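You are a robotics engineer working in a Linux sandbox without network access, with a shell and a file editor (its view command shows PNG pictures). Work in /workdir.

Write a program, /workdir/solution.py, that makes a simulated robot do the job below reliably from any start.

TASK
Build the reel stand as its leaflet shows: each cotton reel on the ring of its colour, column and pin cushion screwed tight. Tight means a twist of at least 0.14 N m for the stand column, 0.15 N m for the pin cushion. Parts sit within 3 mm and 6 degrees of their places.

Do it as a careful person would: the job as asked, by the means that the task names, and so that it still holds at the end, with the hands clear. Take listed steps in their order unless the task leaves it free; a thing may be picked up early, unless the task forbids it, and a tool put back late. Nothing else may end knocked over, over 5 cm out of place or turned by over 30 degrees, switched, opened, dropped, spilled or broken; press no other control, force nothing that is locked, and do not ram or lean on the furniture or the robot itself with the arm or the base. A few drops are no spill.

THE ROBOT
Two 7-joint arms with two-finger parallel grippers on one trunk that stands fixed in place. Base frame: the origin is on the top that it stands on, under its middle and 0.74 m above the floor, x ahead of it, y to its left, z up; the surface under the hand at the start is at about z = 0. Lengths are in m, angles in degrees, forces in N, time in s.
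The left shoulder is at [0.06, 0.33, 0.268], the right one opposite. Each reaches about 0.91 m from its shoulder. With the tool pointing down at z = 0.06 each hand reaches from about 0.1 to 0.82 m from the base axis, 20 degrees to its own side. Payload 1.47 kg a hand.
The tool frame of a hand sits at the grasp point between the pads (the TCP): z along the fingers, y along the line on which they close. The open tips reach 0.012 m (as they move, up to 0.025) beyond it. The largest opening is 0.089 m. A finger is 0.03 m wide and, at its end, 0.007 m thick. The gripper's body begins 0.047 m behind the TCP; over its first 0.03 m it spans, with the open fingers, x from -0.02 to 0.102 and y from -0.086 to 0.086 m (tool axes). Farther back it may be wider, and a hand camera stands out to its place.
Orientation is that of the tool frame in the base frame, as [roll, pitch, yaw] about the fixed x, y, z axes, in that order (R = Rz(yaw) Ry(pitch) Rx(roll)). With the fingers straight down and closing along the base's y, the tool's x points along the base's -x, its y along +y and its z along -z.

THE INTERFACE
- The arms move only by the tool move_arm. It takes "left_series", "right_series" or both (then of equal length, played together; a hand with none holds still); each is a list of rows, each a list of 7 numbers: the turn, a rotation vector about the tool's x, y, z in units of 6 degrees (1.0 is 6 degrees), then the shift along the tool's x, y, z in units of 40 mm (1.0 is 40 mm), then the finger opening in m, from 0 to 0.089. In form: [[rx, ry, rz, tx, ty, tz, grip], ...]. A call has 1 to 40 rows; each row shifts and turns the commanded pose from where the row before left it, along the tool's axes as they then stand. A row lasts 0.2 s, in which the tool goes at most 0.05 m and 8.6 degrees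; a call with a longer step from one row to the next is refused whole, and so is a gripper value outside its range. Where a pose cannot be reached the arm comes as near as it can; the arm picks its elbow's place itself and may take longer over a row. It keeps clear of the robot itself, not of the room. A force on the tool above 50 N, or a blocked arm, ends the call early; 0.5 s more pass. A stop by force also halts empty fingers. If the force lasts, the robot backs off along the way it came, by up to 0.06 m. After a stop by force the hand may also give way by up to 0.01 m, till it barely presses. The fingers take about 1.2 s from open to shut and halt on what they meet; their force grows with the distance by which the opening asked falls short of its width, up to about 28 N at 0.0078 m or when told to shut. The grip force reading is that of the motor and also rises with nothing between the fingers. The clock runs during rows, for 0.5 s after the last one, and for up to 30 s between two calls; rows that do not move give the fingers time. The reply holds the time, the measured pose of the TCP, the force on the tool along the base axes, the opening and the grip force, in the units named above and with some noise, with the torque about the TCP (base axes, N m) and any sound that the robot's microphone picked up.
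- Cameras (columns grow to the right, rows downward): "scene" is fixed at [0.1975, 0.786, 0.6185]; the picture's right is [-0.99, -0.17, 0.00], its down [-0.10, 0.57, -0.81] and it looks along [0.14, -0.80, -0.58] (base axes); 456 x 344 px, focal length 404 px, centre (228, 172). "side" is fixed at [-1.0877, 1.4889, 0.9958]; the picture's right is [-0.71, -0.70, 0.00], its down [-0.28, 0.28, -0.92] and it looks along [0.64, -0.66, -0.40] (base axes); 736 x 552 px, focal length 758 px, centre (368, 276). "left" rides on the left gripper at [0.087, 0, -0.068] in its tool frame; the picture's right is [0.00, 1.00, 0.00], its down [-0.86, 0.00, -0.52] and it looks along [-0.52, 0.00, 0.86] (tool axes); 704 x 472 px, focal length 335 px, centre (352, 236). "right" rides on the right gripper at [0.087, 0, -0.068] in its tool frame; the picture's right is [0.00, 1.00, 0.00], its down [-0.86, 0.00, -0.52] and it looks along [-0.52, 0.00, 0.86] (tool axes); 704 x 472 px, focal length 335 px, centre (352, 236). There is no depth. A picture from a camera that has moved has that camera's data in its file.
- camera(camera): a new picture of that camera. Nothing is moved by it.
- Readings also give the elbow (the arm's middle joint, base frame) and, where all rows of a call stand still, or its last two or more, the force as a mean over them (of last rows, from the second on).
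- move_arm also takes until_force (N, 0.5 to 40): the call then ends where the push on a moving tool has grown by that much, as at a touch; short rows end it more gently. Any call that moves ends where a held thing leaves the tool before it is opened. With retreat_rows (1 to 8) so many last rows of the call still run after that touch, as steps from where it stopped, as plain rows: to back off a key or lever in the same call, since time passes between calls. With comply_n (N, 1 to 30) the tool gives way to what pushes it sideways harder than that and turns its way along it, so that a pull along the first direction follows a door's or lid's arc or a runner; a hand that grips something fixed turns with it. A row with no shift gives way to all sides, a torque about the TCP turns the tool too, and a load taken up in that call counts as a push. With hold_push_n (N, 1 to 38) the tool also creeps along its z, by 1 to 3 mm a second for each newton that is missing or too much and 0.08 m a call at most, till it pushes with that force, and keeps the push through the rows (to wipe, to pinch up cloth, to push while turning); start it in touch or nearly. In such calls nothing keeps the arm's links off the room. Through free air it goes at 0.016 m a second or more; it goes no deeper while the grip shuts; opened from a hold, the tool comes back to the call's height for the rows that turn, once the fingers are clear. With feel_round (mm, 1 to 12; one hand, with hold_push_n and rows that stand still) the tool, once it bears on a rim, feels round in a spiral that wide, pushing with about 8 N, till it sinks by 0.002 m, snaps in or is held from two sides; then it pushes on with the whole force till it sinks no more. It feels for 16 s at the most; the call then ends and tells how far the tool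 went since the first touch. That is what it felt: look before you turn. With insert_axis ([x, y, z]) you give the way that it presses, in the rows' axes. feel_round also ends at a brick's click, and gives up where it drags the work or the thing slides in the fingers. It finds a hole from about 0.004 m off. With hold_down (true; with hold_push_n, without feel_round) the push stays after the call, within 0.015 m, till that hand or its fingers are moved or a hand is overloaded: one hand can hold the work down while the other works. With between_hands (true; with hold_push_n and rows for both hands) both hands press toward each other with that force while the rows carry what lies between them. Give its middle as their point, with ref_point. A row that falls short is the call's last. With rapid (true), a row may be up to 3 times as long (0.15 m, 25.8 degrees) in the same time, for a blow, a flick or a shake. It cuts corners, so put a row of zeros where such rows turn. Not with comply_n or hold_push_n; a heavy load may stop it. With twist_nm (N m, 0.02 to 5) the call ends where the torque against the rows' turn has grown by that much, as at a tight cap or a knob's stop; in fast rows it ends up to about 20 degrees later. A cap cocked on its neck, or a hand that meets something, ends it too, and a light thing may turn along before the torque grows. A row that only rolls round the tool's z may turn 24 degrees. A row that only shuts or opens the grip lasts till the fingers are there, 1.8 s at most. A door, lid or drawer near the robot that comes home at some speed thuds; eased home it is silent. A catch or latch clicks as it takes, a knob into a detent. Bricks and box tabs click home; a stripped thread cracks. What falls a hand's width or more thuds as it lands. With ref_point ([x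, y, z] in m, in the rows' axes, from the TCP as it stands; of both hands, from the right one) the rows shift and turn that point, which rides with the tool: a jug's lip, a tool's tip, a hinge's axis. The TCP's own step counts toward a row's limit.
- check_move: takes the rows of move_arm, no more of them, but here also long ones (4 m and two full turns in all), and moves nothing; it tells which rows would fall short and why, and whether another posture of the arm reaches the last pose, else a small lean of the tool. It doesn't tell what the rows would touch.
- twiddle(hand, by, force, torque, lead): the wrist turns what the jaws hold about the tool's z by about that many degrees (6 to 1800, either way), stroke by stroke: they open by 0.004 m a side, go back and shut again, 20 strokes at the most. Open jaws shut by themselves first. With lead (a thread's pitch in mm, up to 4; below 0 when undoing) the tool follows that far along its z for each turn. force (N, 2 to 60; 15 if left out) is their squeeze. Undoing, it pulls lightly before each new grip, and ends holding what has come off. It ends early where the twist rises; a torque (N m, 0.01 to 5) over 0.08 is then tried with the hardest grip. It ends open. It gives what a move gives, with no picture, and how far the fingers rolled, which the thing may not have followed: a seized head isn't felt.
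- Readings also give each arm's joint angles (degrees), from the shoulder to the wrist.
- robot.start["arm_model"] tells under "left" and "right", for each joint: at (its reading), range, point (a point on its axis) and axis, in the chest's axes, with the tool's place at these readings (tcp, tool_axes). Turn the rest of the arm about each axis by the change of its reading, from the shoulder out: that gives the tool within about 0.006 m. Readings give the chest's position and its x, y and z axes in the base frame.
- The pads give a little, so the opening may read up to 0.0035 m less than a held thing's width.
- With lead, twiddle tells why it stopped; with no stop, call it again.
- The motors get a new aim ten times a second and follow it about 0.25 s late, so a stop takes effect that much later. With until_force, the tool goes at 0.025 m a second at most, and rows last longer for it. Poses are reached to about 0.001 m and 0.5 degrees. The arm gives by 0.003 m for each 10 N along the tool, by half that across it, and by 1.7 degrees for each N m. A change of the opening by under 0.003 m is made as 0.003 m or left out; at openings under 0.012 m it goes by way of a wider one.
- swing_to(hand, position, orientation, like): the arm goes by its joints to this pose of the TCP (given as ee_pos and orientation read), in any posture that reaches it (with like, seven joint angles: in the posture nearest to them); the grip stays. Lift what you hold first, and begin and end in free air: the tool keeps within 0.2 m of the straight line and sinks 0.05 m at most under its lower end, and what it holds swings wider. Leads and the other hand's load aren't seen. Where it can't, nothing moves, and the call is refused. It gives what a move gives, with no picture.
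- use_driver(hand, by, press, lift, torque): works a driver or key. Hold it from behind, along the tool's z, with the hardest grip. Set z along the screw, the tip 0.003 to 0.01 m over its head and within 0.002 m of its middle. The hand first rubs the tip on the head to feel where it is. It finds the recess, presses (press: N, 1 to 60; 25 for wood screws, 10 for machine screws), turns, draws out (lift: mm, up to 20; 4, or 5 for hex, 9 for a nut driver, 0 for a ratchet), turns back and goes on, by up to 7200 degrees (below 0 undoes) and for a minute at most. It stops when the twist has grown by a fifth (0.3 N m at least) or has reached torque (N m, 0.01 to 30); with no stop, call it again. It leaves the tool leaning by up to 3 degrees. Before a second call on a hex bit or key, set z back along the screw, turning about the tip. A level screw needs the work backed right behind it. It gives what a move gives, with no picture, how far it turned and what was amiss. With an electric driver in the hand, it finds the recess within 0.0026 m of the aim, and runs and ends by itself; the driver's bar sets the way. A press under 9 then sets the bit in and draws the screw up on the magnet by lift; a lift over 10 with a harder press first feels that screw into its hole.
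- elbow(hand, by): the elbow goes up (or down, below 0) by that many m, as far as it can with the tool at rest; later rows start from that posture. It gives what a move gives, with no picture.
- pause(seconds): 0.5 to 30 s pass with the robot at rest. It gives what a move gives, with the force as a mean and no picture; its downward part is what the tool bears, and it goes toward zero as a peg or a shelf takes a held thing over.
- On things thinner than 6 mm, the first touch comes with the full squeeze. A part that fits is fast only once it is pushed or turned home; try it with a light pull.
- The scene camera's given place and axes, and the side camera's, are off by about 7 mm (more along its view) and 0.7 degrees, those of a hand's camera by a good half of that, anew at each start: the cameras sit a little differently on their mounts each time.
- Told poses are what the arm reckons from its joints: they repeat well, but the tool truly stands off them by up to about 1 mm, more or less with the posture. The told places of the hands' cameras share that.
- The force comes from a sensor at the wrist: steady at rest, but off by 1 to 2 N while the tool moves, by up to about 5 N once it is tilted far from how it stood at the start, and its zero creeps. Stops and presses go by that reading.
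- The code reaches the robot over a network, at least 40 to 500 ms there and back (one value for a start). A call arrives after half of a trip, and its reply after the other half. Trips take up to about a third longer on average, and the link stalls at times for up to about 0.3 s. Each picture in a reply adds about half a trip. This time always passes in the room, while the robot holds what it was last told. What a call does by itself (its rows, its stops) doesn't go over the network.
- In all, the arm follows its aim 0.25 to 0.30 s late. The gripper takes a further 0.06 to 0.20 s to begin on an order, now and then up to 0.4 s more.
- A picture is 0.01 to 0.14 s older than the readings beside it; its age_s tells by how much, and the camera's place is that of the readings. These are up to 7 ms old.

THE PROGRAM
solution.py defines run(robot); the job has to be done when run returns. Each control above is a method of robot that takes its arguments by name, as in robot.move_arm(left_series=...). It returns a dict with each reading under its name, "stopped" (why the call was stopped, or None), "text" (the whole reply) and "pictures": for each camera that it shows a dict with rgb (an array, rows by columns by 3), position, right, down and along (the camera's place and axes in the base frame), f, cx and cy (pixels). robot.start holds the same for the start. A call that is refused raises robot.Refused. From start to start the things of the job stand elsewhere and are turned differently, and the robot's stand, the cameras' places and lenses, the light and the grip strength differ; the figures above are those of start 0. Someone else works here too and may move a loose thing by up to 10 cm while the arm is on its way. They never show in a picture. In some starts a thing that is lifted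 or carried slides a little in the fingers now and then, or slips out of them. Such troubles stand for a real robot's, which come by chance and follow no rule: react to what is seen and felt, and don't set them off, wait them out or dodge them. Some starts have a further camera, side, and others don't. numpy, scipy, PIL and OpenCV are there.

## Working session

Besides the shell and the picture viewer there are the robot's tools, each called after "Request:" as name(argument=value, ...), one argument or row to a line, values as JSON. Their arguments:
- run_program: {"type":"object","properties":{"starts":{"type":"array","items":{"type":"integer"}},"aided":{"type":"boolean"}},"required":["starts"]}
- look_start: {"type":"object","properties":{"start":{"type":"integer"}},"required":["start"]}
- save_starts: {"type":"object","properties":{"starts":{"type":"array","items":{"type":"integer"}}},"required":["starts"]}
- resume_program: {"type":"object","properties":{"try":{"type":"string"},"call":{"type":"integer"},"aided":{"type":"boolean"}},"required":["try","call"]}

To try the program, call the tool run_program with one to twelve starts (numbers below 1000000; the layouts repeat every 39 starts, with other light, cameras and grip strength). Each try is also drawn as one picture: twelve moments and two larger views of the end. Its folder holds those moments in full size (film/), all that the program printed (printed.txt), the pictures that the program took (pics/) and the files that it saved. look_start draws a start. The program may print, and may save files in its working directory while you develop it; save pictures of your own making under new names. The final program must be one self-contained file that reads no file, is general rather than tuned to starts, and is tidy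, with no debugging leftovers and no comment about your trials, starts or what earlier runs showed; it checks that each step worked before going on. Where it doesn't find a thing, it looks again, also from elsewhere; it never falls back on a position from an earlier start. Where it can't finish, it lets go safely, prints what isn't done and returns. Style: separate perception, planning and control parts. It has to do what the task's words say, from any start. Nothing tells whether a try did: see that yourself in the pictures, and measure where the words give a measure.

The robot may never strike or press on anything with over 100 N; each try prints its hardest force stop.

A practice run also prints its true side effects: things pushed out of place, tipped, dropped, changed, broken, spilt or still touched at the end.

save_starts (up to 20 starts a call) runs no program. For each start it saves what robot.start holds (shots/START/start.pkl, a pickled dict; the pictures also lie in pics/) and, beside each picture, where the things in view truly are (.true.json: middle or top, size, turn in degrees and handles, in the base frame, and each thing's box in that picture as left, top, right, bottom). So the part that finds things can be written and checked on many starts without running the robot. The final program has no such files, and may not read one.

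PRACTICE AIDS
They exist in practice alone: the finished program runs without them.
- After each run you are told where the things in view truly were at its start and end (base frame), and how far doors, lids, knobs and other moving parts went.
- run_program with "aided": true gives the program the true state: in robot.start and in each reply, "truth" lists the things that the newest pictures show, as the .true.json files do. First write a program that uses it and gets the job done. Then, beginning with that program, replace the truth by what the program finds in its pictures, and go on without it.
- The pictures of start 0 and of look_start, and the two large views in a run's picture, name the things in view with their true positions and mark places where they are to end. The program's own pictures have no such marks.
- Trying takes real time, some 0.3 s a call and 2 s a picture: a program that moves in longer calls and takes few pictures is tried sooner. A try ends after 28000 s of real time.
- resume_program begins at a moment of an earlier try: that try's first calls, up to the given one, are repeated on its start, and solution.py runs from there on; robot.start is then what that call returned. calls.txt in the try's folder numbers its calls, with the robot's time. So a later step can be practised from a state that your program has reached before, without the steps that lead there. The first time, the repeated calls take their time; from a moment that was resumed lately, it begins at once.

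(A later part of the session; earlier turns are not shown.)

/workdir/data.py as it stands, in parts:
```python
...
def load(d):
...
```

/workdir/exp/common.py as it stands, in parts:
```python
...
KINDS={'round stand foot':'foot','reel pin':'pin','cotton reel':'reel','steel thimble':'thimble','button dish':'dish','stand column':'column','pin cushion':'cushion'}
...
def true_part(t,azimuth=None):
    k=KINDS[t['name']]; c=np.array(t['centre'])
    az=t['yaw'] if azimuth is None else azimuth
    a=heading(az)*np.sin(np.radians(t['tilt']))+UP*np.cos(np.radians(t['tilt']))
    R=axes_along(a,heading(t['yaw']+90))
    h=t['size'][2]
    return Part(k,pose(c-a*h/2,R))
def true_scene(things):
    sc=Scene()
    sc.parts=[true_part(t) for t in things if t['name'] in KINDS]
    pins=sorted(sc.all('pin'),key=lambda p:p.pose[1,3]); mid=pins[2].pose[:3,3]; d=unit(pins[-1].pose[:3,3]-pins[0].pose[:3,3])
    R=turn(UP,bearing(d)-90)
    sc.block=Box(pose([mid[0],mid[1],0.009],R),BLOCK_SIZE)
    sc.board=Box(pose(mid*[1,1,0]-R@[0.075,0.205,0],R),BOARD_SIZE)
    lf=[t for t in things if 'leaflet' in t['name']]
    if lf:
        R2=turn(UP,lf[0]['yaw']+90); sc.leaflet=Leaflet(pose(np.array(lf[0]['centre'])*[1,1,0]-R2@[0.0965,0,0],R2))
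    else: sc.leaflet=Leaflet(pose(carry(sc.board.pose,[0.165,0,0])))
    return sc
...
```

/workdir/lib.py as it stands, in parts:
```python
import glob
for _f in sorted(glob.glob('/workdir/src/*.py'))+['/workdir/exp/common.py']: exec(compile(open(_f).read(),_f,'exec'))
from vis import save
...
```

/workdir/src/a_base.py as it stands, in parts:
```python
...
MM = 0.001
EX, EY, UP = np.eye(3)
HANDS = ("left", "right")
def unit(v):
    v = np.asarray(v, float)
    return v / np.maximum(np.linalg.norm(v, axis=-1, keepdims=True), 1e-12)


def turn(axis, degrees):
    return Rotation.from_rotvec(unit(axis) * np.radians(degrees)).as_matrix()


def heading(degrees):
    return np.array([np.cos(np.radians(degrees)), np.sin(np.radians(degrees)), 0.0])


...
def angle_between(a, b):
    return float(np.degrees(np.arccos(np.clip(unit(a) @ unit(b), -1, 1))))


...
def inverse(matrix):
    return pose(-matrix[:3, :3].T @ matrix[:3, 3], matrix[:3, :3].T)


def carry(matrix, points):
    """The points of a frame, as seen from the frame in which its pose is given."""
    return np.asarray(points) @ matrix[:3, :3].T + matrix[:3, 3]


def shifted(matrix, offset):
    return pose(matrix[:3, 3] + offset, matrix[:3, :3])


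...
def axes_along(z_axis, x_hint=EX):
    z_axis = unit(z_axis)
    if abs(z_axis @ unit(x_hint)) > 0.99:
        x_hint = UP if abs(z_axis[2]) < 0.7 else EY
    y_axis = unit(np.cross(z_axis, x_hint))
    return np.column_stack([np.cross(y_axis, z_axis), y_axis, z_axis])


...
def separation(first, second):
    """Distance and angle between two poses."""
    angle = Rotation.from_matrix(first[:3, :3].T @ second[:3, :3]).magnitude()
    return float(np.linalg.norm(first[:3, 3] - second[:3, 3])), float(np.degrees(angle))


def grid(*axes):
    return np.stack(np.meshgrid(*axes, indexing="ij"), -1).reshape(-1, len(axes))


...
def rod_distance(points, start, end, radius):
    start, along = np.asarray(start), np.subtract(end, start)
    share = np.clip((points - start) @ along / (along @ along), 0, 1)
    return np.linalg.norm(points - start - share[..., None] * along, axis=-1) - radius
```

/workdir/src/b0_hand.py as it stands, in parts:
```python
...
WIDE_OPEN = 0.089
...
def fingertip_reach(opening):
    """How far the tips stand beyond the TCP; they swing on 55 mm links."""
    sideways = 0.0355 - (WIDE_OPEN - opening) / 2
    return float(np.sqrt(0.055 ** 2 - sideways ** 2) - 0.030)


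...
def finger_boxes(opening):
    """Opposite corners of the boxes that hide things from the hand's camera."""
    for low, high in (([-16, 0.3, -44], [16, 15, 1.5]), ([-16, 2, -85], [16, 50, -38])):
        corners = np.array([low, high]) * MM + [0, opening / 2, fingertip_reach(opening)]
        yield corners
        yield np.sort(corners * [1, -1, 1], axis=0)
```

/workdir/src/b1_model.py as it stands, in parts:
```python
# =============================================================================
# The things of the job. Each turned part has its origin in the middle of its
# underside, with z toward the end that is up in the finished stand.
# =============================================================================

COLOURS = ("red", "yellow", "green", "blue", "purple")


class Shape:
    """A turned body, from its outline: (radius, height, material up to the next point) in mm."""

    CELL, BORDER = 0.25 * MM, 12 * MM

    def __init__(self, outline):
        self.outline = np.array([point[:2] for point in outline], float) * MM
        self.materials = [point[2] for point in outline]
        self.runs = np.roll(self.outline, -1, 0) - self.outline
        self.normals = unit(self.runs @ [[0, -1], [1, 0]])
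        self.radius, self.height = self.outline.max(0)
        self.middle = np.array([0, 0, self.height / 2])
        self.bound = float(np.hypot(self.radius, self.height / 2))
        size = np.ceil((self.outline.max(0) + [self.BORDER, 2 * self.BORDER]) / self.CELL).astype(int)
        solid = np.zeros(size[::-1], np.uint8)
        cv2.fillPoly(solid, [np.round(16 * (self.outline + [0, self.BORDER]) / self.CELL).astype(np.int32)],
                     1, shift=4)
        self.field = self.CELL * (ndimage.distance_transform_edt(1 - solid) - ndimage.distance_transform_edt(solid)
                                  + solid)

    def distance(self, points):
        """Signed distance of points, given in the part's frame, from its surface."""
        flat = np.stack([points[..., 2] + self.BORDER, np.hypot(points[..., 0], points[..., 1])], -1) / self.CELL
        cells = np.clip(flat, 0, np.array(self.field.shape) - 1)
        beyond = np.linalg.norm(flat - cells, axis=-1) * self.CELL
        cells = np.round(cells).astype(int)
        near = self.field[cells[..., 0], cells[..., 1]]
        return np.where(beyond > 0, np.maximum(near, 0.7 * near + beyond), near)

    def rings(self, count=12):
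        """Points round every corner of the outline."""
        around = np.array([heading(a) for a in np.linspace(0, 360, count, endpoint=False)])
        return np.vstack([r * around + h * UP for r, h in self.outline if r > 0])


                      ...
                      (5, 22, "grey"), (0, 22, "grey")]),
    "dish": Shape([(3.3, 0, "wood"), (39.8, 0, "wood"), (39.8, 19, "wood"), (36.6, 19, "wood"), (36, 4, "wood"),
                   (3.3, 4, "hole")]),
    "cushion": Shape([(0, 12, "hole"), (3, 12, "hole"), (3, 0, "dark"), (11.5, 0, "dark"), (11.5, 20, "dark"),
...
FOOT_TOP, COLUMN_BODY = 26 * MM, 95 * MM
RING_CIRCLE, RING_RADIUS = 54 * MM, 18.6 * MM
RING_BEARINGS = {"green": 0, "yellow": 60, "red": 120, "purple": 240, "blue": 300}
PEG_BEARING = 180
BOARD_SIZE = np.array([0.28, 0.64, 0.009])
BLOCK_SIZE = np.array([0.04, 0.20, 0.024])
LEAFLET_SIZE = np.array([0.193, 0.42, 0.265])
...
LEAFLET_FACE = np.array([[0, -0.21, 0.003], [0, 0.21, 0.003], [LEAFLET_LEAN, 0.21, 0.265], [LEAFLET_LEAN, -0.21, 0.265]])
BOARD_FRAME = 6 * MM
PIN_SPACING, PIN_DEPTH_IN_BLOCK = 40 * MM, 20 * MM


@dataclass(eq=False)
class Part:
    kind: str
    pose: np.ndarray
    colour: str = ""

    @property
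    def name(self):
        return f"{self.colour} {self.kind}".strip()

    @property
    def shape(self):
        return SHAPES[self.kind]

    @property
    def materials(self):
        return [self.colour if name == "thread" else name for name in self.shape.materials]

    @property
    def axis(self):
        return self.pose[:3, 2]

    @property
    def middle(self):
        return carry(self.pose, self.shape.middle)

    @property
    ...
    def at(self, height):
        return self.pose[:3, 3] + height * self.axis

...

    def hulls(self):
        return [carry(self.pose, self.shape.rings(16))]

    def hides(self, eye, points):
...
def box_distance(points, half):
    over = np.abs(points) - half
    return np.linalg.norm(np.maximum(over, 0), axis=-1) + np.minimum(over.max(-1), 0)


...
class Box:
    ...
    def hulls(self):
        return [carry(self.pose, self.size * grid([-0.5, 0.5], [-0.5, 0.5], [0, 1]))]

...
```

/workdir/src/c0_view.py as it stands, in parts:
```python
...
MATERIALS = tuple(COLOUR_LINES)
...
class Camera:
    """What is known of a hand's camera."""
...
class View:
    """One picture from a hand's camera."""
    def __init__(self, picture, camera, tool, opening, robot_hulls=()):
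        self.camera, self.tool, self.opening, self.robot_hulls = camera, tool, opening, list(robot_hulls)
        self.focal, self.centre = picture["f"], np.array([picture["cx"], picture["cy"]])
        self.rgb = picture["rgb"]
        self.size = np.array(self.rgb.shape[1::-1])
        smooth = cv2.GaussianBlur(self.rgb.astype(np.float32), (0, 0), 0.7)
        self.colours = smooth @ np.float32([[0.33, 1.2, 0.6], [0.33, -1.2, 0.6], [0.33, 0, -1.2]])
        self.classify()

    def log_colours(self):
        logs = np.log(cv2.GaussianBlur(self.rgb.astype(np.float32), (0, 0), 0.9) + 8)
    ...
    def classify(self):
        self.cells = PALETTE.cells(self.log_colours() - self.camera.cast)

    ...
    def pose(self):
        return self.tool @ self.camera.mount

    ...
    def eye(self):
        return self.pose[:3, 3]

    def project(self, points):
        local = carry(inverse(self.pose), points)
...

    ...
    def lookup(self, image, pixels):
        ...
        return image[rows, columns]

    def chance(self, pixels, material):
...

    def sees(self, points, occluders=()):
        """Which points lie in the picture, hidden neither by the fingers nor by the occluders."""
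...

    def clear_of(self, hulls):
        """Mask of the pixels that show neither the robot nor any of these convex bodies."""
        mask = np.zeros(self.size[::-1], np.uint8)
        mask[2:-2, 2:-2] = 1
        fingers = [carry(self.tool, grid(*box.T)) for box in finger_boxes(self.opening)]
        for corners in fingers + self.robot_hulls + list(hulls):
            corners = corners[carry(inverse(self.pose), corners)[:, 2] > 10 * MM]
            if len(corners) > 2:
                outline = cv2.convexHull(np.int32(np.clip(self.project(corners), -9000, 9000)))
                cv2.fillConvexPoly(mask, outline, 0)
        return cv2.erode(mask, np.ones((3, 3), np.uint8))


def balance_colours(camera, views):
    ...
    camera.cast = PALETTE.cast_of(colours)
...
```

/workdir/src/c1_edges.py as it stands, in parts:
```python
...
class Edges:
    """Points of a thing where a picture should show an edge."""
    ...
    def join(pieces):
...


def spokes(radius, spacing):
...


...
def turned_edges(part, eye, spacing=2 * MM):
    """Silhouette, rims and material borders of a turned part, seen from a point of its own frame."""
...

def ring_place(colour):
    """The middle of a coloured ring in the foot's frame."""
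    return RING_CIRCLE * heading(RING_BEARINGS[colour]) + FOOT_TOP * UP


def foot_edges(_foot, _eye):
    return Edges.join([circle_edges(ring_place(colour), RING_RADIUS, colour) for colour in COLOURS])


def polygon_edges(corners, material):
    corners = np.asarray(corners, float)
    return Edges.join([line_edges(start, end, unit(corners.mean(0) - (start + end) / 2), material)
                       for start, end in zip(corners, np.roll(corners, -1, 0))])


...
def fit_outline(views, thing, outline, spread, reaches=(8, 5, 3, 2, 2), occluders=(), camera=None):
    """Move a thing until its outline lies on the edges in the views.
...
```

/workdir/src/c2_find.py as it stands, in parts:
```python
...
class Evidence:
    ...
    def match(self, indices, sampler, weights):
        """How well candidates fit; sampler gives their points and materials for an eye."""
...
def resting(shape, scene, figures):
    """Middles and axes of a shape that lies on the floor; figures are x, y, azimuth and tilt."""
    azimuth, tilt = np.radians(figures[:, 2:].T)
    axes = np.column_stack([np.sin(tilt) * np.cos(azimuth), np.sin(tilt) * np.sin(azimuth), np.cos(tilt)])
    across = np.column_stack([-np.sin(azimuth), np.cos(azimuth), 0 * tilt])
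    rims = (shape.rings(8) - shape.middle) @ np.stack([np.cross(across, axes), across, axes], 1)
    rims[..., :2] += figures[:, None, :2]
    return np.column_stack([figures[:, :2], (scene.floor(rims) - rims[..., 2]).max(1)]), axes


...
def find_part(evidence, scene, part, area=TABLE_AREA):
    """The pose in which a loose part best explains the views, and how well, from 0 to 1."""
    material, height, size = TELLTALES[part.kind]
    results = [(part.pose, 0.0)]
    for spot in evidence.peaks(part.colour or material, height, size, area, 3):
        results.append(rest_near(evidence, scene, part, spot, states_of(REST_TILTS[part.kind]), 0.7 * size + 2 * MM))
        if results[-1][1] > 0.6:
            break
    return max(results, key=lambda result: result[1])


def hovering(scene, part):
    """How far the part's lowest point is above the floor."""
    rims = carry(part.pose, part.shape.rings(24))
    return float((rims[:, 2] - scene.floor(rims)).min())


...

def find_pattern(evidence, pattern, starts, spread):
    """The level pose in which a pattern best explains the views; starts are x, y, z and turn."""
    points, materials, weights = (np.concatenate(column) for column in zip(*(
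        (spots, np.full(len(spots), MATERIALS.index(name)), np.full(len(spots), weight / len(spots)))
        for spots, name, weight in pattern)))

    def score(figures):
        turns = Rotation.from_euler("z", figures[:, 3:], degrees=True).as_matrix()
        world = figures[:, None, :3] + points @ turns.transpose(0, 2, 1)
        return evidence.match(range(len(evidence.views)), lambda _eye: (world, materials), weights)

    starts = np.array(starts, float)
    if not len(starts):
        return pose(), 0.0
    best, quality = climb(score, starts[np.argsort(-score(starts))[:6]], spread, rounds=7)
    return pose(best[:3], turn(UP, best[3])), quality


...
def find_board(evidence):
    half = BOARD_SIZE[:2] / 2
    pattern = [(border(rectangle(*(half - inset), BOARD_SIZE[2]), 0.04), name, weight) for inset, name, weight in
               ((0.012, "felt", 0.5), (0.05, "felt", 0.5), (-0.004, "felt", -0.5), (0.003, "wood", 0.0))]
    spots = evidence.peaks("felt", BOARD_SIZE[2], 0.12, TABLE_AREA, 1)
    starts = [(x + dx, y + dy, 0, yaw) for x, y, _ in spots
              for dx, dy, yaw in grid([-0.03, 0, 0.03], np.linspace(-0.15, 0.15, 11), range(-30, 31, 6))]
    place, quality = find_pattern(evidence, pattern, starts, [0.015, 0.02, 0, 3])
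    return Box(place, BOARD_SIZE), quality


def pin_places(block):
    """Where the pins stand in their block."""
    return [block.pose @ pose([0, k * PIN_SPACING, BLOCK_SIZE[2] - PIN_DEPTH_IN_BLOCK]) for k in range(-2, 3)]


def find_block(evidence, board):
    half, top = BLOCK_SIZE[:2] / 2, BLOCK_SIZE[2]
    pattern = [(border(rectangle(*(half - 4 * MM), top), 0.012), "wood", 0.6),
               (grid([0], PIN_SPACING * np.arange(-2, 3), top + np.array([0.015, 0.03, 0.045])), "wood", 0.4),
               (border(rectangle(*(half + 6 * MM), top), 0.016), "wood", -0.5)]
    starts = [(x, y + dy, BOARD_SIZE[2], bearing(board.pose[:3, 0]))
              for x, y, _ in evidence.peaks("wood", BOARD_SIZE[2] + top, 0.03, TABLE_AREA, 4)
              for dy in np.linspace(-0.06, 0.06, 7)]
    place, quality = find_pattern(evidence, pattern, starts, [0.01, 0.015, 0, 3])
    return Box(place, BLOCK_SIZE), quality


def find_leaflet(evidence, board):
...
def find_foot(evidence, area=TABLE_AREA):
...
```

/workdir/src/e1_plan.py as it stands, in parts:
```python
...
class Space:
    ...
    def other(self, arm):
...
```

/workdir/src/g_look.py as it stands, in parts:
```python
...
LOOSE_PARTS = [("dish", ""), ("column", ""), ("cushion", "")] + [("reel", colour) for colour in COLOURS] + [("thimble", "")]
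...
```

View /workdir/v.png

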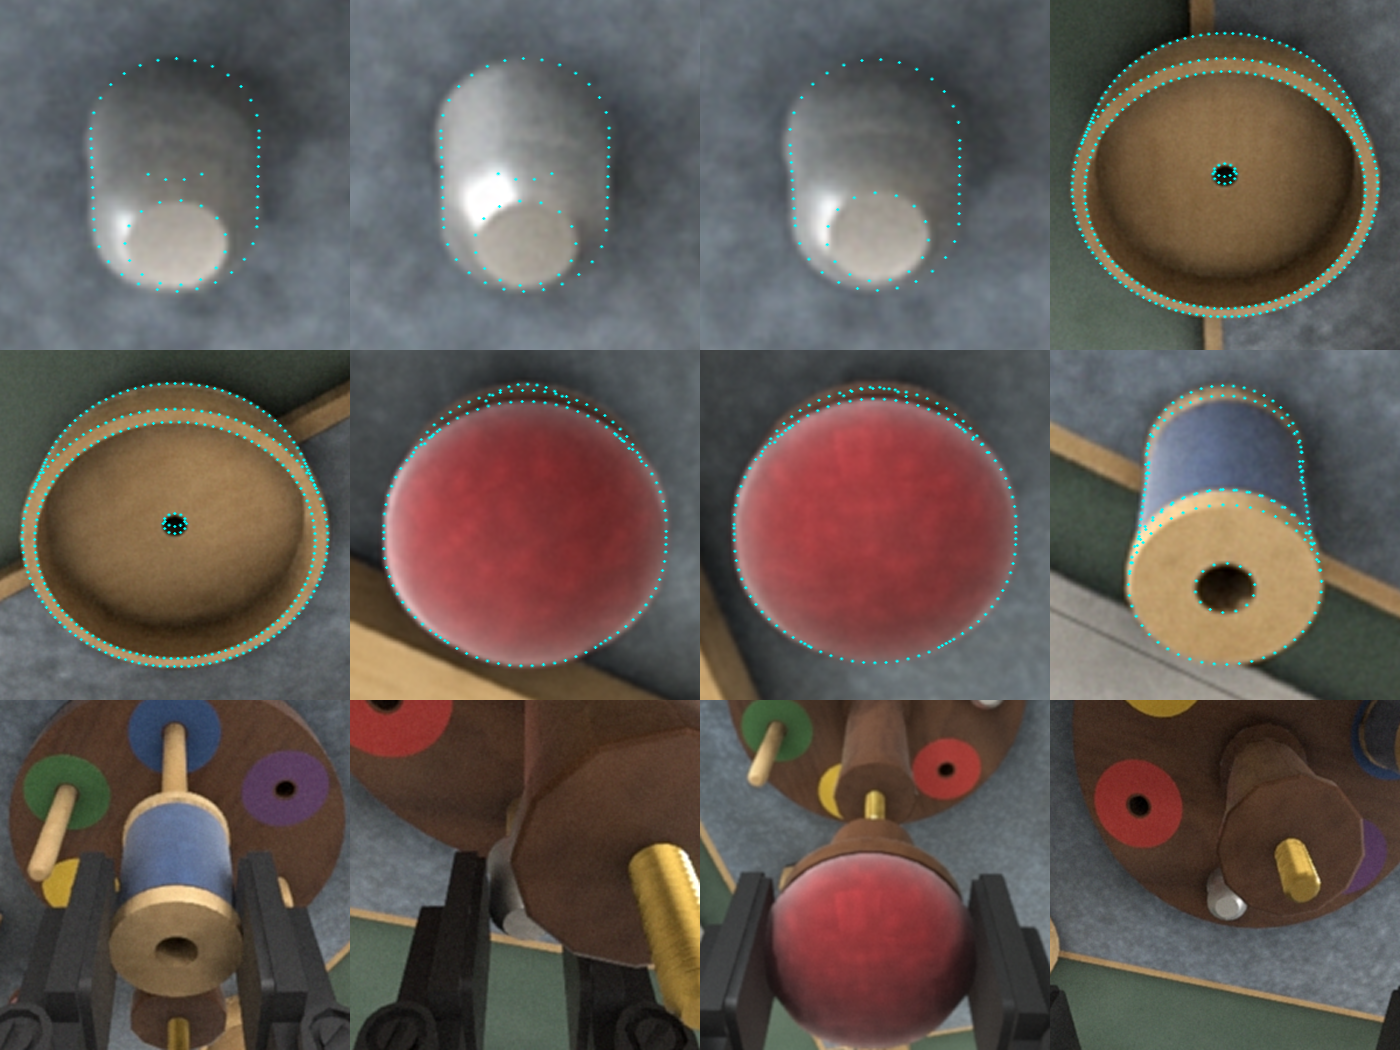

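```bash
cd /workdir
python3 - <<'EOF'
s=open('src/b1_model.py').read()
s=s.replace('''(36.6, 19, "wood"), (36, 4, "wood"),
                   (3.3, 4, "hole")]),''','''(36.6, 19, "wood"), (36, 3, "wood"),
                   (3.3, 3, "hole")]),''')
s=s.replace('''PIN_SPACING, PIN_DEPTH_IN_BLOCK = 40 * MM, 20 * MM
''','''PIN_SPACING, PIN_DEPTH_IN_BLOCK = 40 * MM, 20 * MM


@dataclass(frozen=True)
class Fitting:
    """How a kind of part goes onto the stand; heights are those of its underside."""
    seat: float  # above the foot's top, when it is home
    entry: float  # above its seat, where it first meets its mate
    thread: float = 0.0  # above its seat, where its thread begins
    pitch: float = 0.0


# In the order of the leaflet.
FITTINGS = {
    "column": Fitting(0, 14 * MM, 5 * MM, 1.25 * MM),
    "pin": Fitting(-18 * MM, 18 * MM),
    "reel": Fitting(0, 54 * MM),
    "thimble": Fitting(0, 15 * MM),
    "dish": Fitting(COLUMN_BODY, 14 * MM),
    "cushion": Fitting(COLUMN_BODY + 3 * MM, 11 * MM, 6 * MM, 1.0 * MM),
}
TIGHT = 0.24  # N m; well above the 0.14 and 0.15 that are asked for


def ring_place(colour):
    """The middle of a coloured ring in the foot's frame."""
    return RING_CIRCLE * heading(RING_BEARINGS[colour]) + FOOT_TOP * UP
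''')
s=s.replace('''class Part:
    kind: str
    pose: np.ndarray
    colour: str = ""

    @property
    def name(self):
        return f"{self.colour} {self.kind}".strip()
''','''class Part:
    """A part; a pin's colour is that of the ring that it is meant for."""
    kind: str
    pose: np.ndarray
    colour: str = ""
    fitted: bool = False

    @property
    def name(self):
        return f"pin for the {self.colour} ring" if self.kind == "pin" else f"{self.colour} {self.kind}".strip()

    @property
    def seat(self):
        """Its place in the foot's frame."""
        if self.kind in ("peg", "thimble"):
            return pose(RING_CIRCLE * heading(PEG_BEARING) + FOOT_TOP * UP)
        return pose((ring_place(self.colour) if self.colour else FOOT_TOP * UP) + FITTINGS[self.kind].seat * UP)
''')
s=s.replace('''    def hulls(self):
        return [carry(self.pose, self.shape.rings(16))]
''','''    def hull(self):
        return carry(self.pose, self.shape.rings(16))
''')
s=s.replace('''    def hulls(self):
        return [carry(self.pose, self.size * grid([-0.5, 0.5], [-0.5, 0.5], [0, 1]))]
''','''    def hull(self):
        return carry(self.pose, self.size * grid([-0.5, 0.5], [-0.5, 0.5], [0, 1]))
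''')
a=s.index('''    def hulls(self):
        return [carry(self.pose, np.vstack([np.linspace(LEAF''')
s=s[:a]+'''    def hull(self):
        return carry(self.pose, np.vstack([np.linspace(LEAFLET_FACE[0], LEAFLET_FACE[3], 9),
                                           np.linspace(LEAFLET_FACE[1], LEAFLET_FACE[2], 9),
                                           LEAFLET_FACE[:2] + LEAFLET_SIZE[0] * EX]))

    def hides(self, eye, points):
        return self.distance(eye + np.linspace(0, 1, 20)[:, None, None] * (points - eye)).min(0) < 0


@dataclass(eq=False)
class Scene:
    """All that is known of the table."""
    board: Box = None
    block: Box = None
    leaflet: Leaflet = None
    foot: Part = None
    parts: list = field(default_factory=list)

    def things(self, but=()):
        """All that stands on the table or the board."""
        return [thing for thing in (self.block, self.leaflet, self.foot, *self.parts) if thing and thing not in but]

    def all(self, kind):
        return [part for part in self.parts if part.kind == kind]

    def stand(self):
        """The foot and what is on it already."""
        return [self.foot] + [part for part in self.parts if part.fitted]

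    def seat(self, part, raised=0.0):
        return self.foot.pose @ shifted(part.seat, raised * UP)

    def move_foot(self, place):
        self.foot.pose = place
        for part in self.stand()[1:]:
            part.pose = self.seat(part)

    def pin_places(self):
        """Where pins stand in their block."""
        return [self.block.pose @ pose([0, k * PIN_SPACING, BLOCK_SIZE[2] - PIN_DEPTH_IN_BLOCK]) for k in range(-2, 3)]

    def stored(self, part):
        """Whether the part is a pin that stands in the block."""
        return part.kind == "pin" and part.tilt < 10 and self.block.distance(part.at(5 * MM)) < 0

    def inside_board(self, points):
        """How far the points lie inside the board's edge, seen from above."""
        return -box_distance(carry(inverse(self.board.pose), points)[..., :2], BOARD_SIZE[:2] / 2)

    def floor(self, points):
        """Height of the table, the board or the foot under the points."""
        on_board = (np.abs(carry(inverse(self.board.pose), points)[..., :2]) < BOARD_SIZE[:2] / 2).all(-1)
        top = self.foot.at(FOOT_TOP)
        on_foot = ((points[..., :2] - top[:2]) ** 2).sum(-1) < (self.foot.shape.radius - 2 * MM) ** 2
        return np.where(on_foot, top[2], on_board * BOARD_SIZE[2])
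'''
open('src/b1_model.py','w').write(s)

s=open('src/c1_edges.py').read()
a=s.index('def ring_place('); b=s.index('def foot_edges(')
s=s[:a]+s[b:]
s=s.replace('''def polygon_edges(''','''def stand_edges(fitted):
    """The outline of the foot with these parts on it."""
    def outline(foot, eye):
        pieces = [foot_edges(foot, eye)]
        for part in fitted:
            edges = turned_edges(part, eye - part.seat[:3, 3], 3 * MM)
            pieces.append(replace(edges, points=edges.points + part.seat[:3, 3]))
        return Edges.join(pieces)

    return outline


def polygon_edges(''')
open('src/c1_edges.py','w').write(s)

s=open('src/c0_view.py').read()
s=s.replace('''        self.classify()

    def log_colours(self):''','''        self.slant = self._slant()
        self.classify()

    def _slant(self):
        """At each pixel the cosine and sine of twice the direction across an edge, fading where there is none."""
        soft = cv2.GaussianBlur(self.colours, (0, 0), 0.8)
        across, down = (cv2.Sobel(soft, cv2.CV_32F, *order, scale=1 / 8) for order in ((1, 0), (0, 1)))
        doubled = np.dstack([(across ** 2 - down ** 2).sum(-1), (2 * across * down).sum(-1)])
        return cv2.GaussianBlur(doubled / ((across ** 2 + down ** 2).sum(-1, keepdims=True) + 4.0 ** 2), (0, 0), 0.7)

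    def log_colours(self):''')
s=s.replace('''    def clear_of(self, hulls):
        """Mask of the pixels that show neither the robot nor any of these convex bodies."""
        mask = np.zeros(self.size[::-1], np.uint8)
        mask[2:-2, 2:-2] = 1
        fingers = [carry(self.tool, grid(*box.T)) for box in finger_boxes(self.opening)]
        for corners in fingers + self.robot_hulls + list(hulls):
''','''    def finger_hulls(self):
        return [carry(self.tool, grid(*box.T)) for box in finger_boxes(self.opening)]

    def clear_of(self, hulls):
        """Mask of the pixels that show none of these convex bodies."""
        mask = np.zeros(self.size[::-1], np.uint8)
        mask[2:-2, 2:-2] = 1
        for corners in hulls:
''')
open('src/c0_view.py','w').write(s)

s=open('src/c2_find.py').read()
tail=s[s.index('def find_pattern('):]
a=tail.index('def pin_places('); b=tail.index('def find_block(')
tail=tail[:a]+tail[b:]
tail=tail.replace("        return evidence.match(range(len(evidence.views)), lambda _eye: (world, materials), weights)",
'''        shown, chances = np.sum([evidence.read(view, world, materials) for view in evidence.views], 0)
        return chances @ weights / (shown @ np.maximum(weights, 0) + 0.25)''')
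tail=tail.replace(', (0.003, "wood", 0.0))]',')]')
head='''# =============================================================================
# Perception: finding the board, the block, the leaflet and the foot
# =============================================================================

TABLE_AREA = np.array([[-0.06, -0.70], [0.72, 0.66]])


class Evidence:
    """Views, less the pixels that show the robot or things that are known already."""

    def __init__(self, views, known=()):
        self.views, hulls = list(views), [thing.hull() for thing in known]
        self.masks = {view: view.clear_of(view.finger_hulls() + view.robot_hulls + hulls) for view in self.views}

    def shown(self, view, points, pixels):
        return view.lookup(self.masks[view], pixels)

    def read(self, view, points, materials):
        """At the points: whether the view shows them, and the chance of the materials there."""
        pixels = view.project(points)
        shown = self.shown(view, points, pixels)
        return shown, shown * view.chance(pixels, materials)

    def read_edges(self, view, points, tangents):
        """At the points: whether the view shows them, and how clearly an edge runs along the tangents."""
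        pixels = view.project(points)
        shown = self.shown(view, points, pixels)
        x, y = np.moveaxis(unit(view.project(points + MM * tangents) - pixels), -1, 0)
        slant = view.lookup(view.slant, pixels)
        return shown, shown * (slant[..., 0] * (y * y - x * x) - slant[..., 1] * 2 * x * y)

    def showing(self, point, radius):
        """The views that may show something within the radius of the point."""
        around = point + radius * np.vstack([np.zeros(3), np.eye(3), -np.eye(3)])
        return [view for view in self.views if self.shown(view, around, view.project(around)).any()]

    def peaks(self, material, height, size, area, count):
        """Places in the area where the views agree on a patch of the material."""
        cell = 4 * MM
        xs, ys = (np.arange(low, high, cell) for low, high in area.T)
        points = grid(xs, ys, [height])
        shown, chances = np.sum([self.read(view, points, MATERIALS.index(material)) for view in self.views], 0)
        patches = ndimage.gaussian_filter((chances / (shown + 0.5)).reshape(len(xs), len(ys)), 0.7 * size / cell)
        tops = ((patches == ndimage.maximum_filter(patches, 7)) * patches).ravel()
        order = np.argsort(-tops)[:count]
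        return points[order[tops[order] > 0.04]]


class LayeredEvidence(Evidence):
    """Views in which known things hide only what lies behind them; slower, but right amid other things."""

    def __init__(self, views, known=()):
        self.views, self.known = list(views), list(known)

    def shown(self, view, points, pixels):
        return view.sees(points.reshape(-1, 3), self.known).reshape(points.shape[:-1])


def climb(score, starts, spread, rounds=6, tries=40):
    """Improve each start by ever smaller random steps; the best figures of all, and their score."""
    random = np.random.default_rng(0)
    starts = np.array(starts, float)
    for k in range(rounds):
        steps = random.normal(size=(len(starts), tries, starts.shape[1])) * spread * 0.62 ** k
        steps[:, 0] = 0
        candidates = starts[:, None] + steps
        scores = score(candidates.reshape(-1, starts.shape[1])).reshape(len(starts), tries)
        starts, best = candidates[np.arange(len(starts)), scores.argmax(1)], scores.max(1)
        keep = np.argsort(-best)[:max(2, len(starts) // 2)]
        starts, best = starts[keep], best[keep]
    return starts[0], float(best[0])


'''
open('src/c2_find.py','w').write(head+tail)
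EOF
cat > src/c3_parts.py <<'EOF'
# =============================================================================
# Perception: finding the small parts, on the table, on the stand and in the hand
# =============================================================================

REST_TILTS = {"column": (90, 0), "pin": (90,), "reel": (0, 90, 60), "thimble": (0, 90, 130, 180),
              "dish": (0, 180), "cushion": (0, 70, 165)}
# The material by which a part is first spotted, the height at which, and the size of its patch.
TELLTALES = {"column": ("dark", 0.020, 0.014), "pin": ("wood", 0.009, 0.005), "reel": ("thread", 0.025, 0.010),
             "thimble": ("grey", 0.016, 0.006), "dish": ("wood", 0.015, 0.024), "cushion": ("red", 0.034, 0.016)}


class Looks:
    """For each angle between a part's axis and the eye: points that show it, points just beside it, and its edges."""

    STEP, INSIDE, BESIDE, EDGES = 5, 64, 24, 64

    def __init__(self, kind):
        part = Part(kind, pose(), COLOURS[0])
        self.shape = part.shape
        towards = [np.array([np.sin(a), 0, np.cos(a)]) for a in np.radians(np.arange(0, 181, self.STEP))]
        self.points, self.segments = map(np.array, zip(*map(self._surface, towards)))
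        self.weights = np.repeat([1 / self.INSIDE, -0.6 / self.BESIDE], [self.INSIDE, self.BESIDE])
        outlines = [turned_edges(part, self.shape.middle + 0.2 * toward, MM) for toward in towards]
        counts = np.array([len(edges.points) for edges in outlines])
        outlines = [edges[np.linspace(0, count - 1, self.EDGES).astype(int)] for edges, count in zip(outlines, counts)]
        self.edge_points = np.array([edges.points - self.shape.middle for edges in outlines])
        self.edge_tangents = np.array([edges.tangents for edges in outlines])
        self.edge_lengths = counts / counts.mean()

    def _surface(self, toward):
        shape = self.shape
        spread = (np.arange(1000)[:, None] * [0.7548777, 0.5698403]) % 1 * 2 - 1
        half = np.array([shape.radius, shape.radius * abs(toward[2]) + shape.height / 2 * toward[0]]) + 6 * MM
        probe = (spread * half) @ [EY, np.cross(toward, EY)] + shape.bound * toward
        nearest, least = probe.copy(), np.full(len(probe), np.inf)
        for _ in range(24):
            distance = shape.distance(probe + shape.middle)
            nearer = (distance < least) & (least > 0.3 * MM)
            nearest[nearer], least[nearer] = probe[nearer], distance[nearer]
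            probe = probe - np.maximum(distance, 0.3 * MM)[:, None] * toward
        chosen = nearest[np.concatenate([np.resize(np.flatnonzero(least <= 0.3 * MM), self.INSIDE),
                                         np.resize(np.flatnonzero((least > 2 * MM) & (least < 6 * MM)), self.BESIDE)])]
        section = np.column_stack([np.hypot(chosen[:, 0], chosen[:, 1]), chosen[:, 2] + shape.middle[2]])
        return chosen, np.argmin([rod_distance(section, corner, corner + run, 0)
                                  for corner, run in zip(shape.outline, shape.runs)], 0)

    def facing(self, eye, middles, axes):
        """For parts with these middles and axes: which of the looks the eye sees, and in what axes."""
        toward = unit(eye - middles)
        cosine = (toward * axes).sum(1)
        side = unit(toward - cosine[:, None] * axes + 1e-9)
        angles = np.round(np.degrees(np.arccos(np.clip(cosine, -1, 1))) / self.STEP).astype(int)
        return angles, np.stack([side, np.cross(axes, side), axes], 1)


LOOKS = {kind: Looks(kind) for kind in FITTINGS}


def match_terms(evidence, part, middles, axes):
    """For each place of the part: how well the materials agree, how well the edges, and in how many views."""
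    looks = LOOKS[part.kind]
    materials = np.array([MATERIALS.index(name) for name in part.materials])[looks.segments]
    colour, coloured, edge, edged = np.zeros((4, len(middles)))
    for view in evidence.showing(middles.mean(0), part.shape.bound + np.ptp(middles, axis=0).max() / 2):
        angles, frames = looks.facing(view.eye, middles, axes)
        shown, chances = evidence.read(view, middles[:, None] + looks.points[angles] @ frames, materials[angles])
        colour += chances @ looks.weights
        coloured += shown @ np.maximum(looks.weights, 0)
        shown, clearness = evidence.read_edges(view, middles[:, None] + looks.edge_points[angles] @ frames,
                                               looks.edge_tangents[angles] @ frames)
        edge += shown.mean(1) * 0.25 + (clearness - 0.25 * shown).mean(1) * looks.edge_lengths[angles]
        edged += shown.mean(1)
    return colour / (coloured + 0.2), edge / (edged + 0.2), coloured


def match_part(evidence, part, middles, axes):
    colour, edge, _ = match_terms(evidence, part, middles, axes)
    return (colour + edge) / 2


def judge(views, part, others):
    """How well the views bear out the part where it is thought to be, from 0 to 1."""
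    return float(match_part(LayeredEvidence(views, others), part, part.middle[None], part.axis[None])[0])


def thread_colour(views, reel, others):
    """The colour of a reel's thread, and its share of all the votes."""
    looks, evidence, votes = LOOKS["reel"], LayeredEvidence(views, others), np.full(len(COLOURS), 1e-6)
    for view in views:
        (angle,), (frame,) = looks.facing(view.eye, reel.middle[None], reel.axis[None])
        thread = (np.array(reel.shape.materials)[looks.segments[angle]] == "thread") & (looks.weights > 0)
        points = reel.middle + looks.points[angle, thread] @ frame
        votes += [evidence.read(view, points, MATERIALS.index(colour))[1].sum() for colour in COLOURS]
    return COLOURS[votes.argmax()], votes.max() / (votes.sum() + 2)


def resting(shape, scene, figures):
    """Middles and axes of a shape that lies on the floor; figures are x, y, azimuth and tilt."""
    azimuth, tilt = np.radians(figures[:, 2:].T)
    axes = np.column_stack([np.sin(tilt) * np.cos(azimuth), np.sin(tilt) * np.sin(azimuth), np.cos(tilt)])
    across = np.column_stack([-np.sin(azimuth), np.cos(azimuth), 0 * tilt])
    rims = (shape.rings(8) - shape.middle) @ np.stack([np.cross(across, axes), across, axes], 1)
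    rims[..., :2] += figures[:, None, :2]
    return np.column_stack([figures[:, :2], (scene.floor(rims) - rims[..., 2]).max(1)]), axes


def centred(shape, middle, axis):
    return pose(middle - shape.middle[2] * axis, axes_along(axis))


def rest_pose(shape, scene, spot, azimuth, tilt):
    (middle,), (axis,) = resting(shape, scene, np.array([[*spot[:2], azimuth, tilt]], float))
    return centred(shape, middle, axis)


def rest_near(evidence, scene, part, spot, tilt, reach):
    """The best way for the part to rest near the spot at about that tilt, and its match."""
    starts = [(*spot[:2], azimuth, tilt) for azimuth in range(0, 360, 45 if tilt % 180 else 120)]
    best, score = climb(lambda figures: match_part(evidence, part, *resting(part.shape, scene, figures)),
                        starts, [reach, reach, 22, 6 if tilt % 180 or part.kind == "dish" else 0], rounds=7)
    return rest_pose(part.shape, scene, best[:2], *best[2:]), score


def hovering(scene, part):
    """How far the part's lowest point is above the floor."""
    rims = carry(part.pose, part.shape.rings(24))
    return float((rims[:, 2] - scene.floor(rims)).min())


def polished(views, part, guess, others, spread=(3, 3, 3, 8, 8, 0)):
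    """A copy of the part with its outline fitted from a guess, and how well the views bear it out."""
    trial = replace(part, pose=guess)
    trial.pose = fit_outline(views, trial, turned_edges, spread, (5, 3, 2, 2), others).pose
    return trial, judge(views, trial, others)


def clashes(part, others):
    """Whether the part would take up the room of another thing."""
    core = np.array([part.at(share * part.shape.height) for share in (0.25, 0.5, 0.75)])
    return any(other.distance(core).min() < 0 or (isinstance(other, Part) and other.kind == part.kind
               and np.linalg.norm(other.middle - part.middle) < 1.4 * part.shape.radius) for other in others)


def find_part(views, scene, part, area=TABLE_AREA, hints=()):
    """The pose in which a loose part best explains the views, and how well, from 0 to 1."""
    others, (material, height, size) = scene.things(but=[part]), TELLTALES[part.kind]
    evidence = Evidence(views, others)
    spots = [*hints, *evidence.peaks(part.colour if material == "thread" else material, height, size, area, 4)]
    guesses = []
    for k, spot in enumerate(spots):
        if all(np.linalg.norm((spot - earlier)[:2]) > size for earlier in spots[:k]):
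            guesses += [rest_near(evidence, scene, part, spot, tilt, 0.6 * size + 2 * MM) for tilt in REST_TILTS[part.kind]]
        if guesses and max(score for _, score in guesses) > 0.6:
            break
    guesses = [guess for guess, _ in sorted(guesses, key=lambda each: -each[1])[:4]]
    if part.kind == "column" and guesses:
        guesses.append(pose(carry(guesses[0], COLUMN_BODY * UP), axes_along(-guesses[0][:3, 2])))
    results = [(part.pose, 0.0)]
    for guess in guesses:
        trial, score = polished(views, part, guess, others)
        if not clashes(trial, others):
            results.append((trial.pose, score - 0.02 * max(0, abs(hovering(scene, trial)) / MM - 2.5)))
    return max(results, key=lambda result: result[1])


def find_on_mates(views, scene, part):
    """The same for a part that sits on or over its seat, or for a pin in the block."""
    fitting, others = FITTINGS[part.kind], scene.things(but=[part])
    guesses = [scene.seat(part, raised) for raised in np.arange(0, fitting.entry + MM, 5 * MM)]
    if part.kind == "pin":
        guesses += [place for place in scene.pin_places() if not any(
            separation(place, pose(pin.pose[:3, 3]))[0] < 0.01 for pin in scene.all("pin") if pin is not part)]
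    guesses = sorted(guesses, key=lambda guess: -judge(views, replace(part, pose=guess), others))[:2]
    trial, score = max((polished(views, part, guess, others, (1, 1, 3, 3, 3, 0)) for guess in guesses),
                       key=lambda result: result[1])
    return trial.pose, score


def find_in_hand(view, part, hold):
    """How a held part lies in the tool frame now, and how well the view bears that out."""
    pinch = pose([0, 0, fingertip_reach(view.opening) - 10 * MM])
    down = -UP @ view.tool[:3, :3] * [1, 0, 1]
    results = []
    for slide, swivel in grid([0, 4, 9], [0, -8, 8, -18, 18]):
        guess = shifted(pinch @ pose(rotation=turn(EY, swivel)) @ inverse(pinch) @ hold, slide * MM * down)
        trial, score = polished([view], part, view.tool @ guess, (), (2, 1, 2, 1.5, 3, 0))
        found = inverse(view.tool) @ trial.pose
        results.append((found, score, score - 0.004 * angle_between(found[:3, 2], hold[:3, 2])))
    return max(results, key=lambda result: result[2])[:2]
EOF
cat > t_find.py <<'EOF'
from lib import *
import time,sys
def stand_hulls():
    H=[]
    for y in (0.33,-0.33):
        H.append(np.vstack([[0.06,y,z]+0.068*spokes(1,0.5) for z in (0,0.32)]))
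    H.append(np.vstack([[-0.01,0,z]+0.052*spokes(1,0.5) for z in (0,0.1)]))
    H.append(grid([-0.125,0.065],[-0.032,0.032],[0.08,0.11]))
    return H
for d in sys.argv[1:]:
    D,tr=load(d); cams={h:Camera() for h in HANDS}
    V=[View(p,cams[h],T,WIDE_OPEN,stand_hulls()) for tag,h,p,T,t in D]
    t0=time.time()
    for h in HANDS: balance_colours(cams[h],[v for v,x in zip(V,D) if x[1]==h and x[0]=='survey'])
    S=[v for v,x in zip(V,D) if x[0]=='survey']; TH=[v for v,x in zip(V,D) if x[0]=='thimble']
    ts=true_scene(tr); sc=Scene()
    foot,q=find_foot(Evidence(S)); print(d)
    for h in HANDS:
        vs=[v for v,x in zip(V,D) if x[1]==h and x[0]!='thimble']
        f=fit_outline(vs,foot,foot_edges,[6,6,6,5,5,6],reaches=(14,10,8,5,3,2,2),camera=cams[h]); foot.pose=f.pose
    sc.foot=foot
    ev=Evidence(S,[foot])
    sc.board,q=find_board(ev); sc.block,q=find_block(ev,sc.board); sc.leaflet,q=find_leaflet(ev,sc.board)
    for thing, outline in ((sc.board, board_edges), (sc.block, block_edges), (sc.leaflet, leaflet_edges)):
        thing.pose = fit_outline(S, thing, outline, [6, 6, 0, 0, 0, 2]).pose
    sc.parts+=[Part('pin',p) for p in sc.pin_places()]
    def show(p,q,vs):
        t=min(ts.all(p.kind),key=lambda t:np.linalg.norm(t.middle-p.middle))
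        print('  %-12s q %.2f'%(p.name,q)+' %s %.0f/%.0f'%(((p.middle-t.middle)*1000).round(1),p.tilt,t.tilt),np.round(match_terms(LayeredEvidence(vs,sc.things([p])),p,p.middle[None],p.axis[None]),2).ravel(),thread_colour(vs,p,sc.things([p])) if p.kind=='reel' else '','t',round(time.time()-t0,1))
    for k,c in LOOSE_PARTS:
        p=Part(k,pose(),c); p.pose,q=find_part(S,sc,p); sc.parts.append(p)
        if k!='reel' or c in('green','purple'): show(p,q,S)
    p.pose,q=find_part(TH,sc,p,p.middle[:2]+[[-.12],[.12]],[p.middle]); show(p,q,TH)
    p=Part('pin',pose()); p.pose,q=find_part(S,sc,p); print('  ghost pin',round(q,2),p.middle)
EOF
python3 - <<'EOF'
s=open('/workdir/exp/common.py').read()
s=s.replace("    sc.parts=[true_part(t) for t in things if t['name'] in KINDS]\n","    sc.parts=[true_part(t) for t in things if t['name'] in KINDS]\n    sc.foot=sc.all('foot')[0]; sc.parts.remove(sc.foot)\n")
open('/workdir/exp/common.py','w').write(s)
EOF
time python3 t_find.py runs/007_start*
```

```text
runs/007_start39
  dish         q 0.88 [ 0.6 -0.8  0.4] 13/12 [0.87 0.9  7.78]  t 4.1
  column       q 0.68 [ 1.  -0.8  0.4] 91/91 [0.8  0.57 6.58]  t 6.4
  cushion      q 0.71 [ 0.8 -1.4 -2.1] 3/0 [0.83 0.6  6.7 ]  t 8.6
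  green reel   q 0.64 [-0.3 -0.6 -1.1] 0/0 [0.53 0.75 8.  ] ('green', np.float64(0.9491394524629768)) t 16.5
  purple reel  q 0.66 [ 0.1 -1.5 -0.8] 0/0 [0.57 0.76 5.94] ('purple', np.float64(0.6766683061938489)) t 22.4
  thimble      q 0.37 [ 0.1 -1.  -1.4] 2/0 [0.38 0.35 7.94]  t 26.7
  thimble      q 0.63 [ 0.  -0.8 -1. ] 1/0 [0.73 0.53 2.  ]  t 27.4
  ghost pin 0.59 [0.2079 0.1618 0.0113]
runs/007_start42
  dish         q 0.89 [-0.4  0.5 -0.2] 14/13 [0.9  0.88 7.48]  t 4.2
  column       q 0.64 [ 0.9 -3.5 -0.9] 91/91 [0.77 0.52 6.06]  t 6.7
  cushion      q 0.73 [ 0.7 -0.7  1.1] 166/165 [0.77 0.68 3.56]  t 10.4
  green reel   q 0.60 [ 0.4 -1.1  0.6] 0/0 [0.5  0.69 4.7 ] ('green', np.float64(0.8914199902810995)) t 17.4
  purple reel  q 0.69 [-0.2 -0.7  0.8] 91/90 [0.74 0.64 4.3 ] ('purple', np.float64(0.9301437390687097)) t 22.0
  thimble      q 0.50 [-0.   0.  -0.4] 1/0 [0.55 0.46 6.02]  t 25.8
  thimble      q 0.54 [-0.6  0.1 -0.3] 1/0 [0.57 0.51 2.  ]  t 27.1
  ghost pin 0.53 [0.22   0.582  0.0027]
runs/007_start45
  dish         q 0.87 [ 0.3 -0.6 -1.3] 1/0 [0.88 0.85 6.94]  t 4.1
  column       q 0.67 [ 0.3  0.8 -1.8] 91/91 [0.75 0.58 4.48]  t 6.1
  cushion      q 0.73 [-0.6 -0.1 -0.3] 1/0 [0.84 0.61 6.33]  t 8.5
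  green reel   q 0.69 [-0.4  0.   1.4] 1/0 [0.59 0.78 5.03] ('green', np.float64(0.9200743560633056)) t 16.3
  purple reel  q 0.60 [ 0.1  0.3 -0.8] 62/63 [0.6  0.61 3.5 ] ('purple', np.float64(0.9433503716361898)) t 21.9
  thimble      q 0.53 [-0.2 -0.8  2. ] 124/130 [0.36 0.71 7.98]  t 25.0
  thimble      q 0.35 [ 0.4 -0.1  0.4] 126/130 [0.16 0.55 2.  ]  t 25.8
  ghost pin 0.55 [ 0.2684 -0.338   0.0111]
runs/007_start54
  dish         q 0.86 [-0.3 -0.3  0. ] 10/9 [0.87 0.84 8.38]  t 3.0
  column       q 0.65 [-2.5  1.5 -2. ] 90/91 [0.75 0.58 5.36]  t 4.5
  cushion      q 0.70 [0.3 0.5 0.4] 64/67 [0.81 0.59 4.92]  t 6.0
  green reel   q 0.55 [-0.7 -0.9 -0.1] 1/0 [0.48 0.61 1.8 ] ('green', np.float64(0.9230860877744754)) t 10.5
  purple reel  q 0.70 [-1.2 -0.4  0.1] 1/0 [0.64 0.77 5.12] ('purple', np.float64(0.876234849120768)) t 14.4
  thimble      q 0.58 [-1.2 -0.   0. ] 0/0 [0.64 0.51 4.  ]  t 18.4Traceback (most recent call last):
  File "/workdir/t_find.py", line 33, in <module>
    p.pose,q=find_part(TH,sc,p,p.middle[:2]+[[-.12],[.12]],[p.middle]); show(p,q,TH)
             ~~~~~~~~~^^^^^^^^^^^^^^^^^^^^^^^^^^^^^^^^^^^^^^^^^^^^^^^^
  File "/workdir/src/c3_parts.py", line 148, in find_part
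    spots = [*hints, *evidence.peaks(part.colour if material == "thread" else material, height, size, area, 4)]
                      ~~~~~~~~~~~~~~^^^^^^^^^^^^^^^^^^^^^^^^^^^^^^^^^^^^^^^^^^^^^^^^^^^^^^^^^^^^^^^^^^^^^^^^^^
  File "/workdir/src/c2_find.py", line 42, in peaks
    shown, chances = np.sum([self.read(view, points, MATERIALS.index(material)) for view in self.views], 0)
    ^^^^^^^^^^^^^^
TypeError: cannot unpack non-iterable numpy.float64 object

real	1m55.741s
user	2m3.886s
sys	0m0.779s
```

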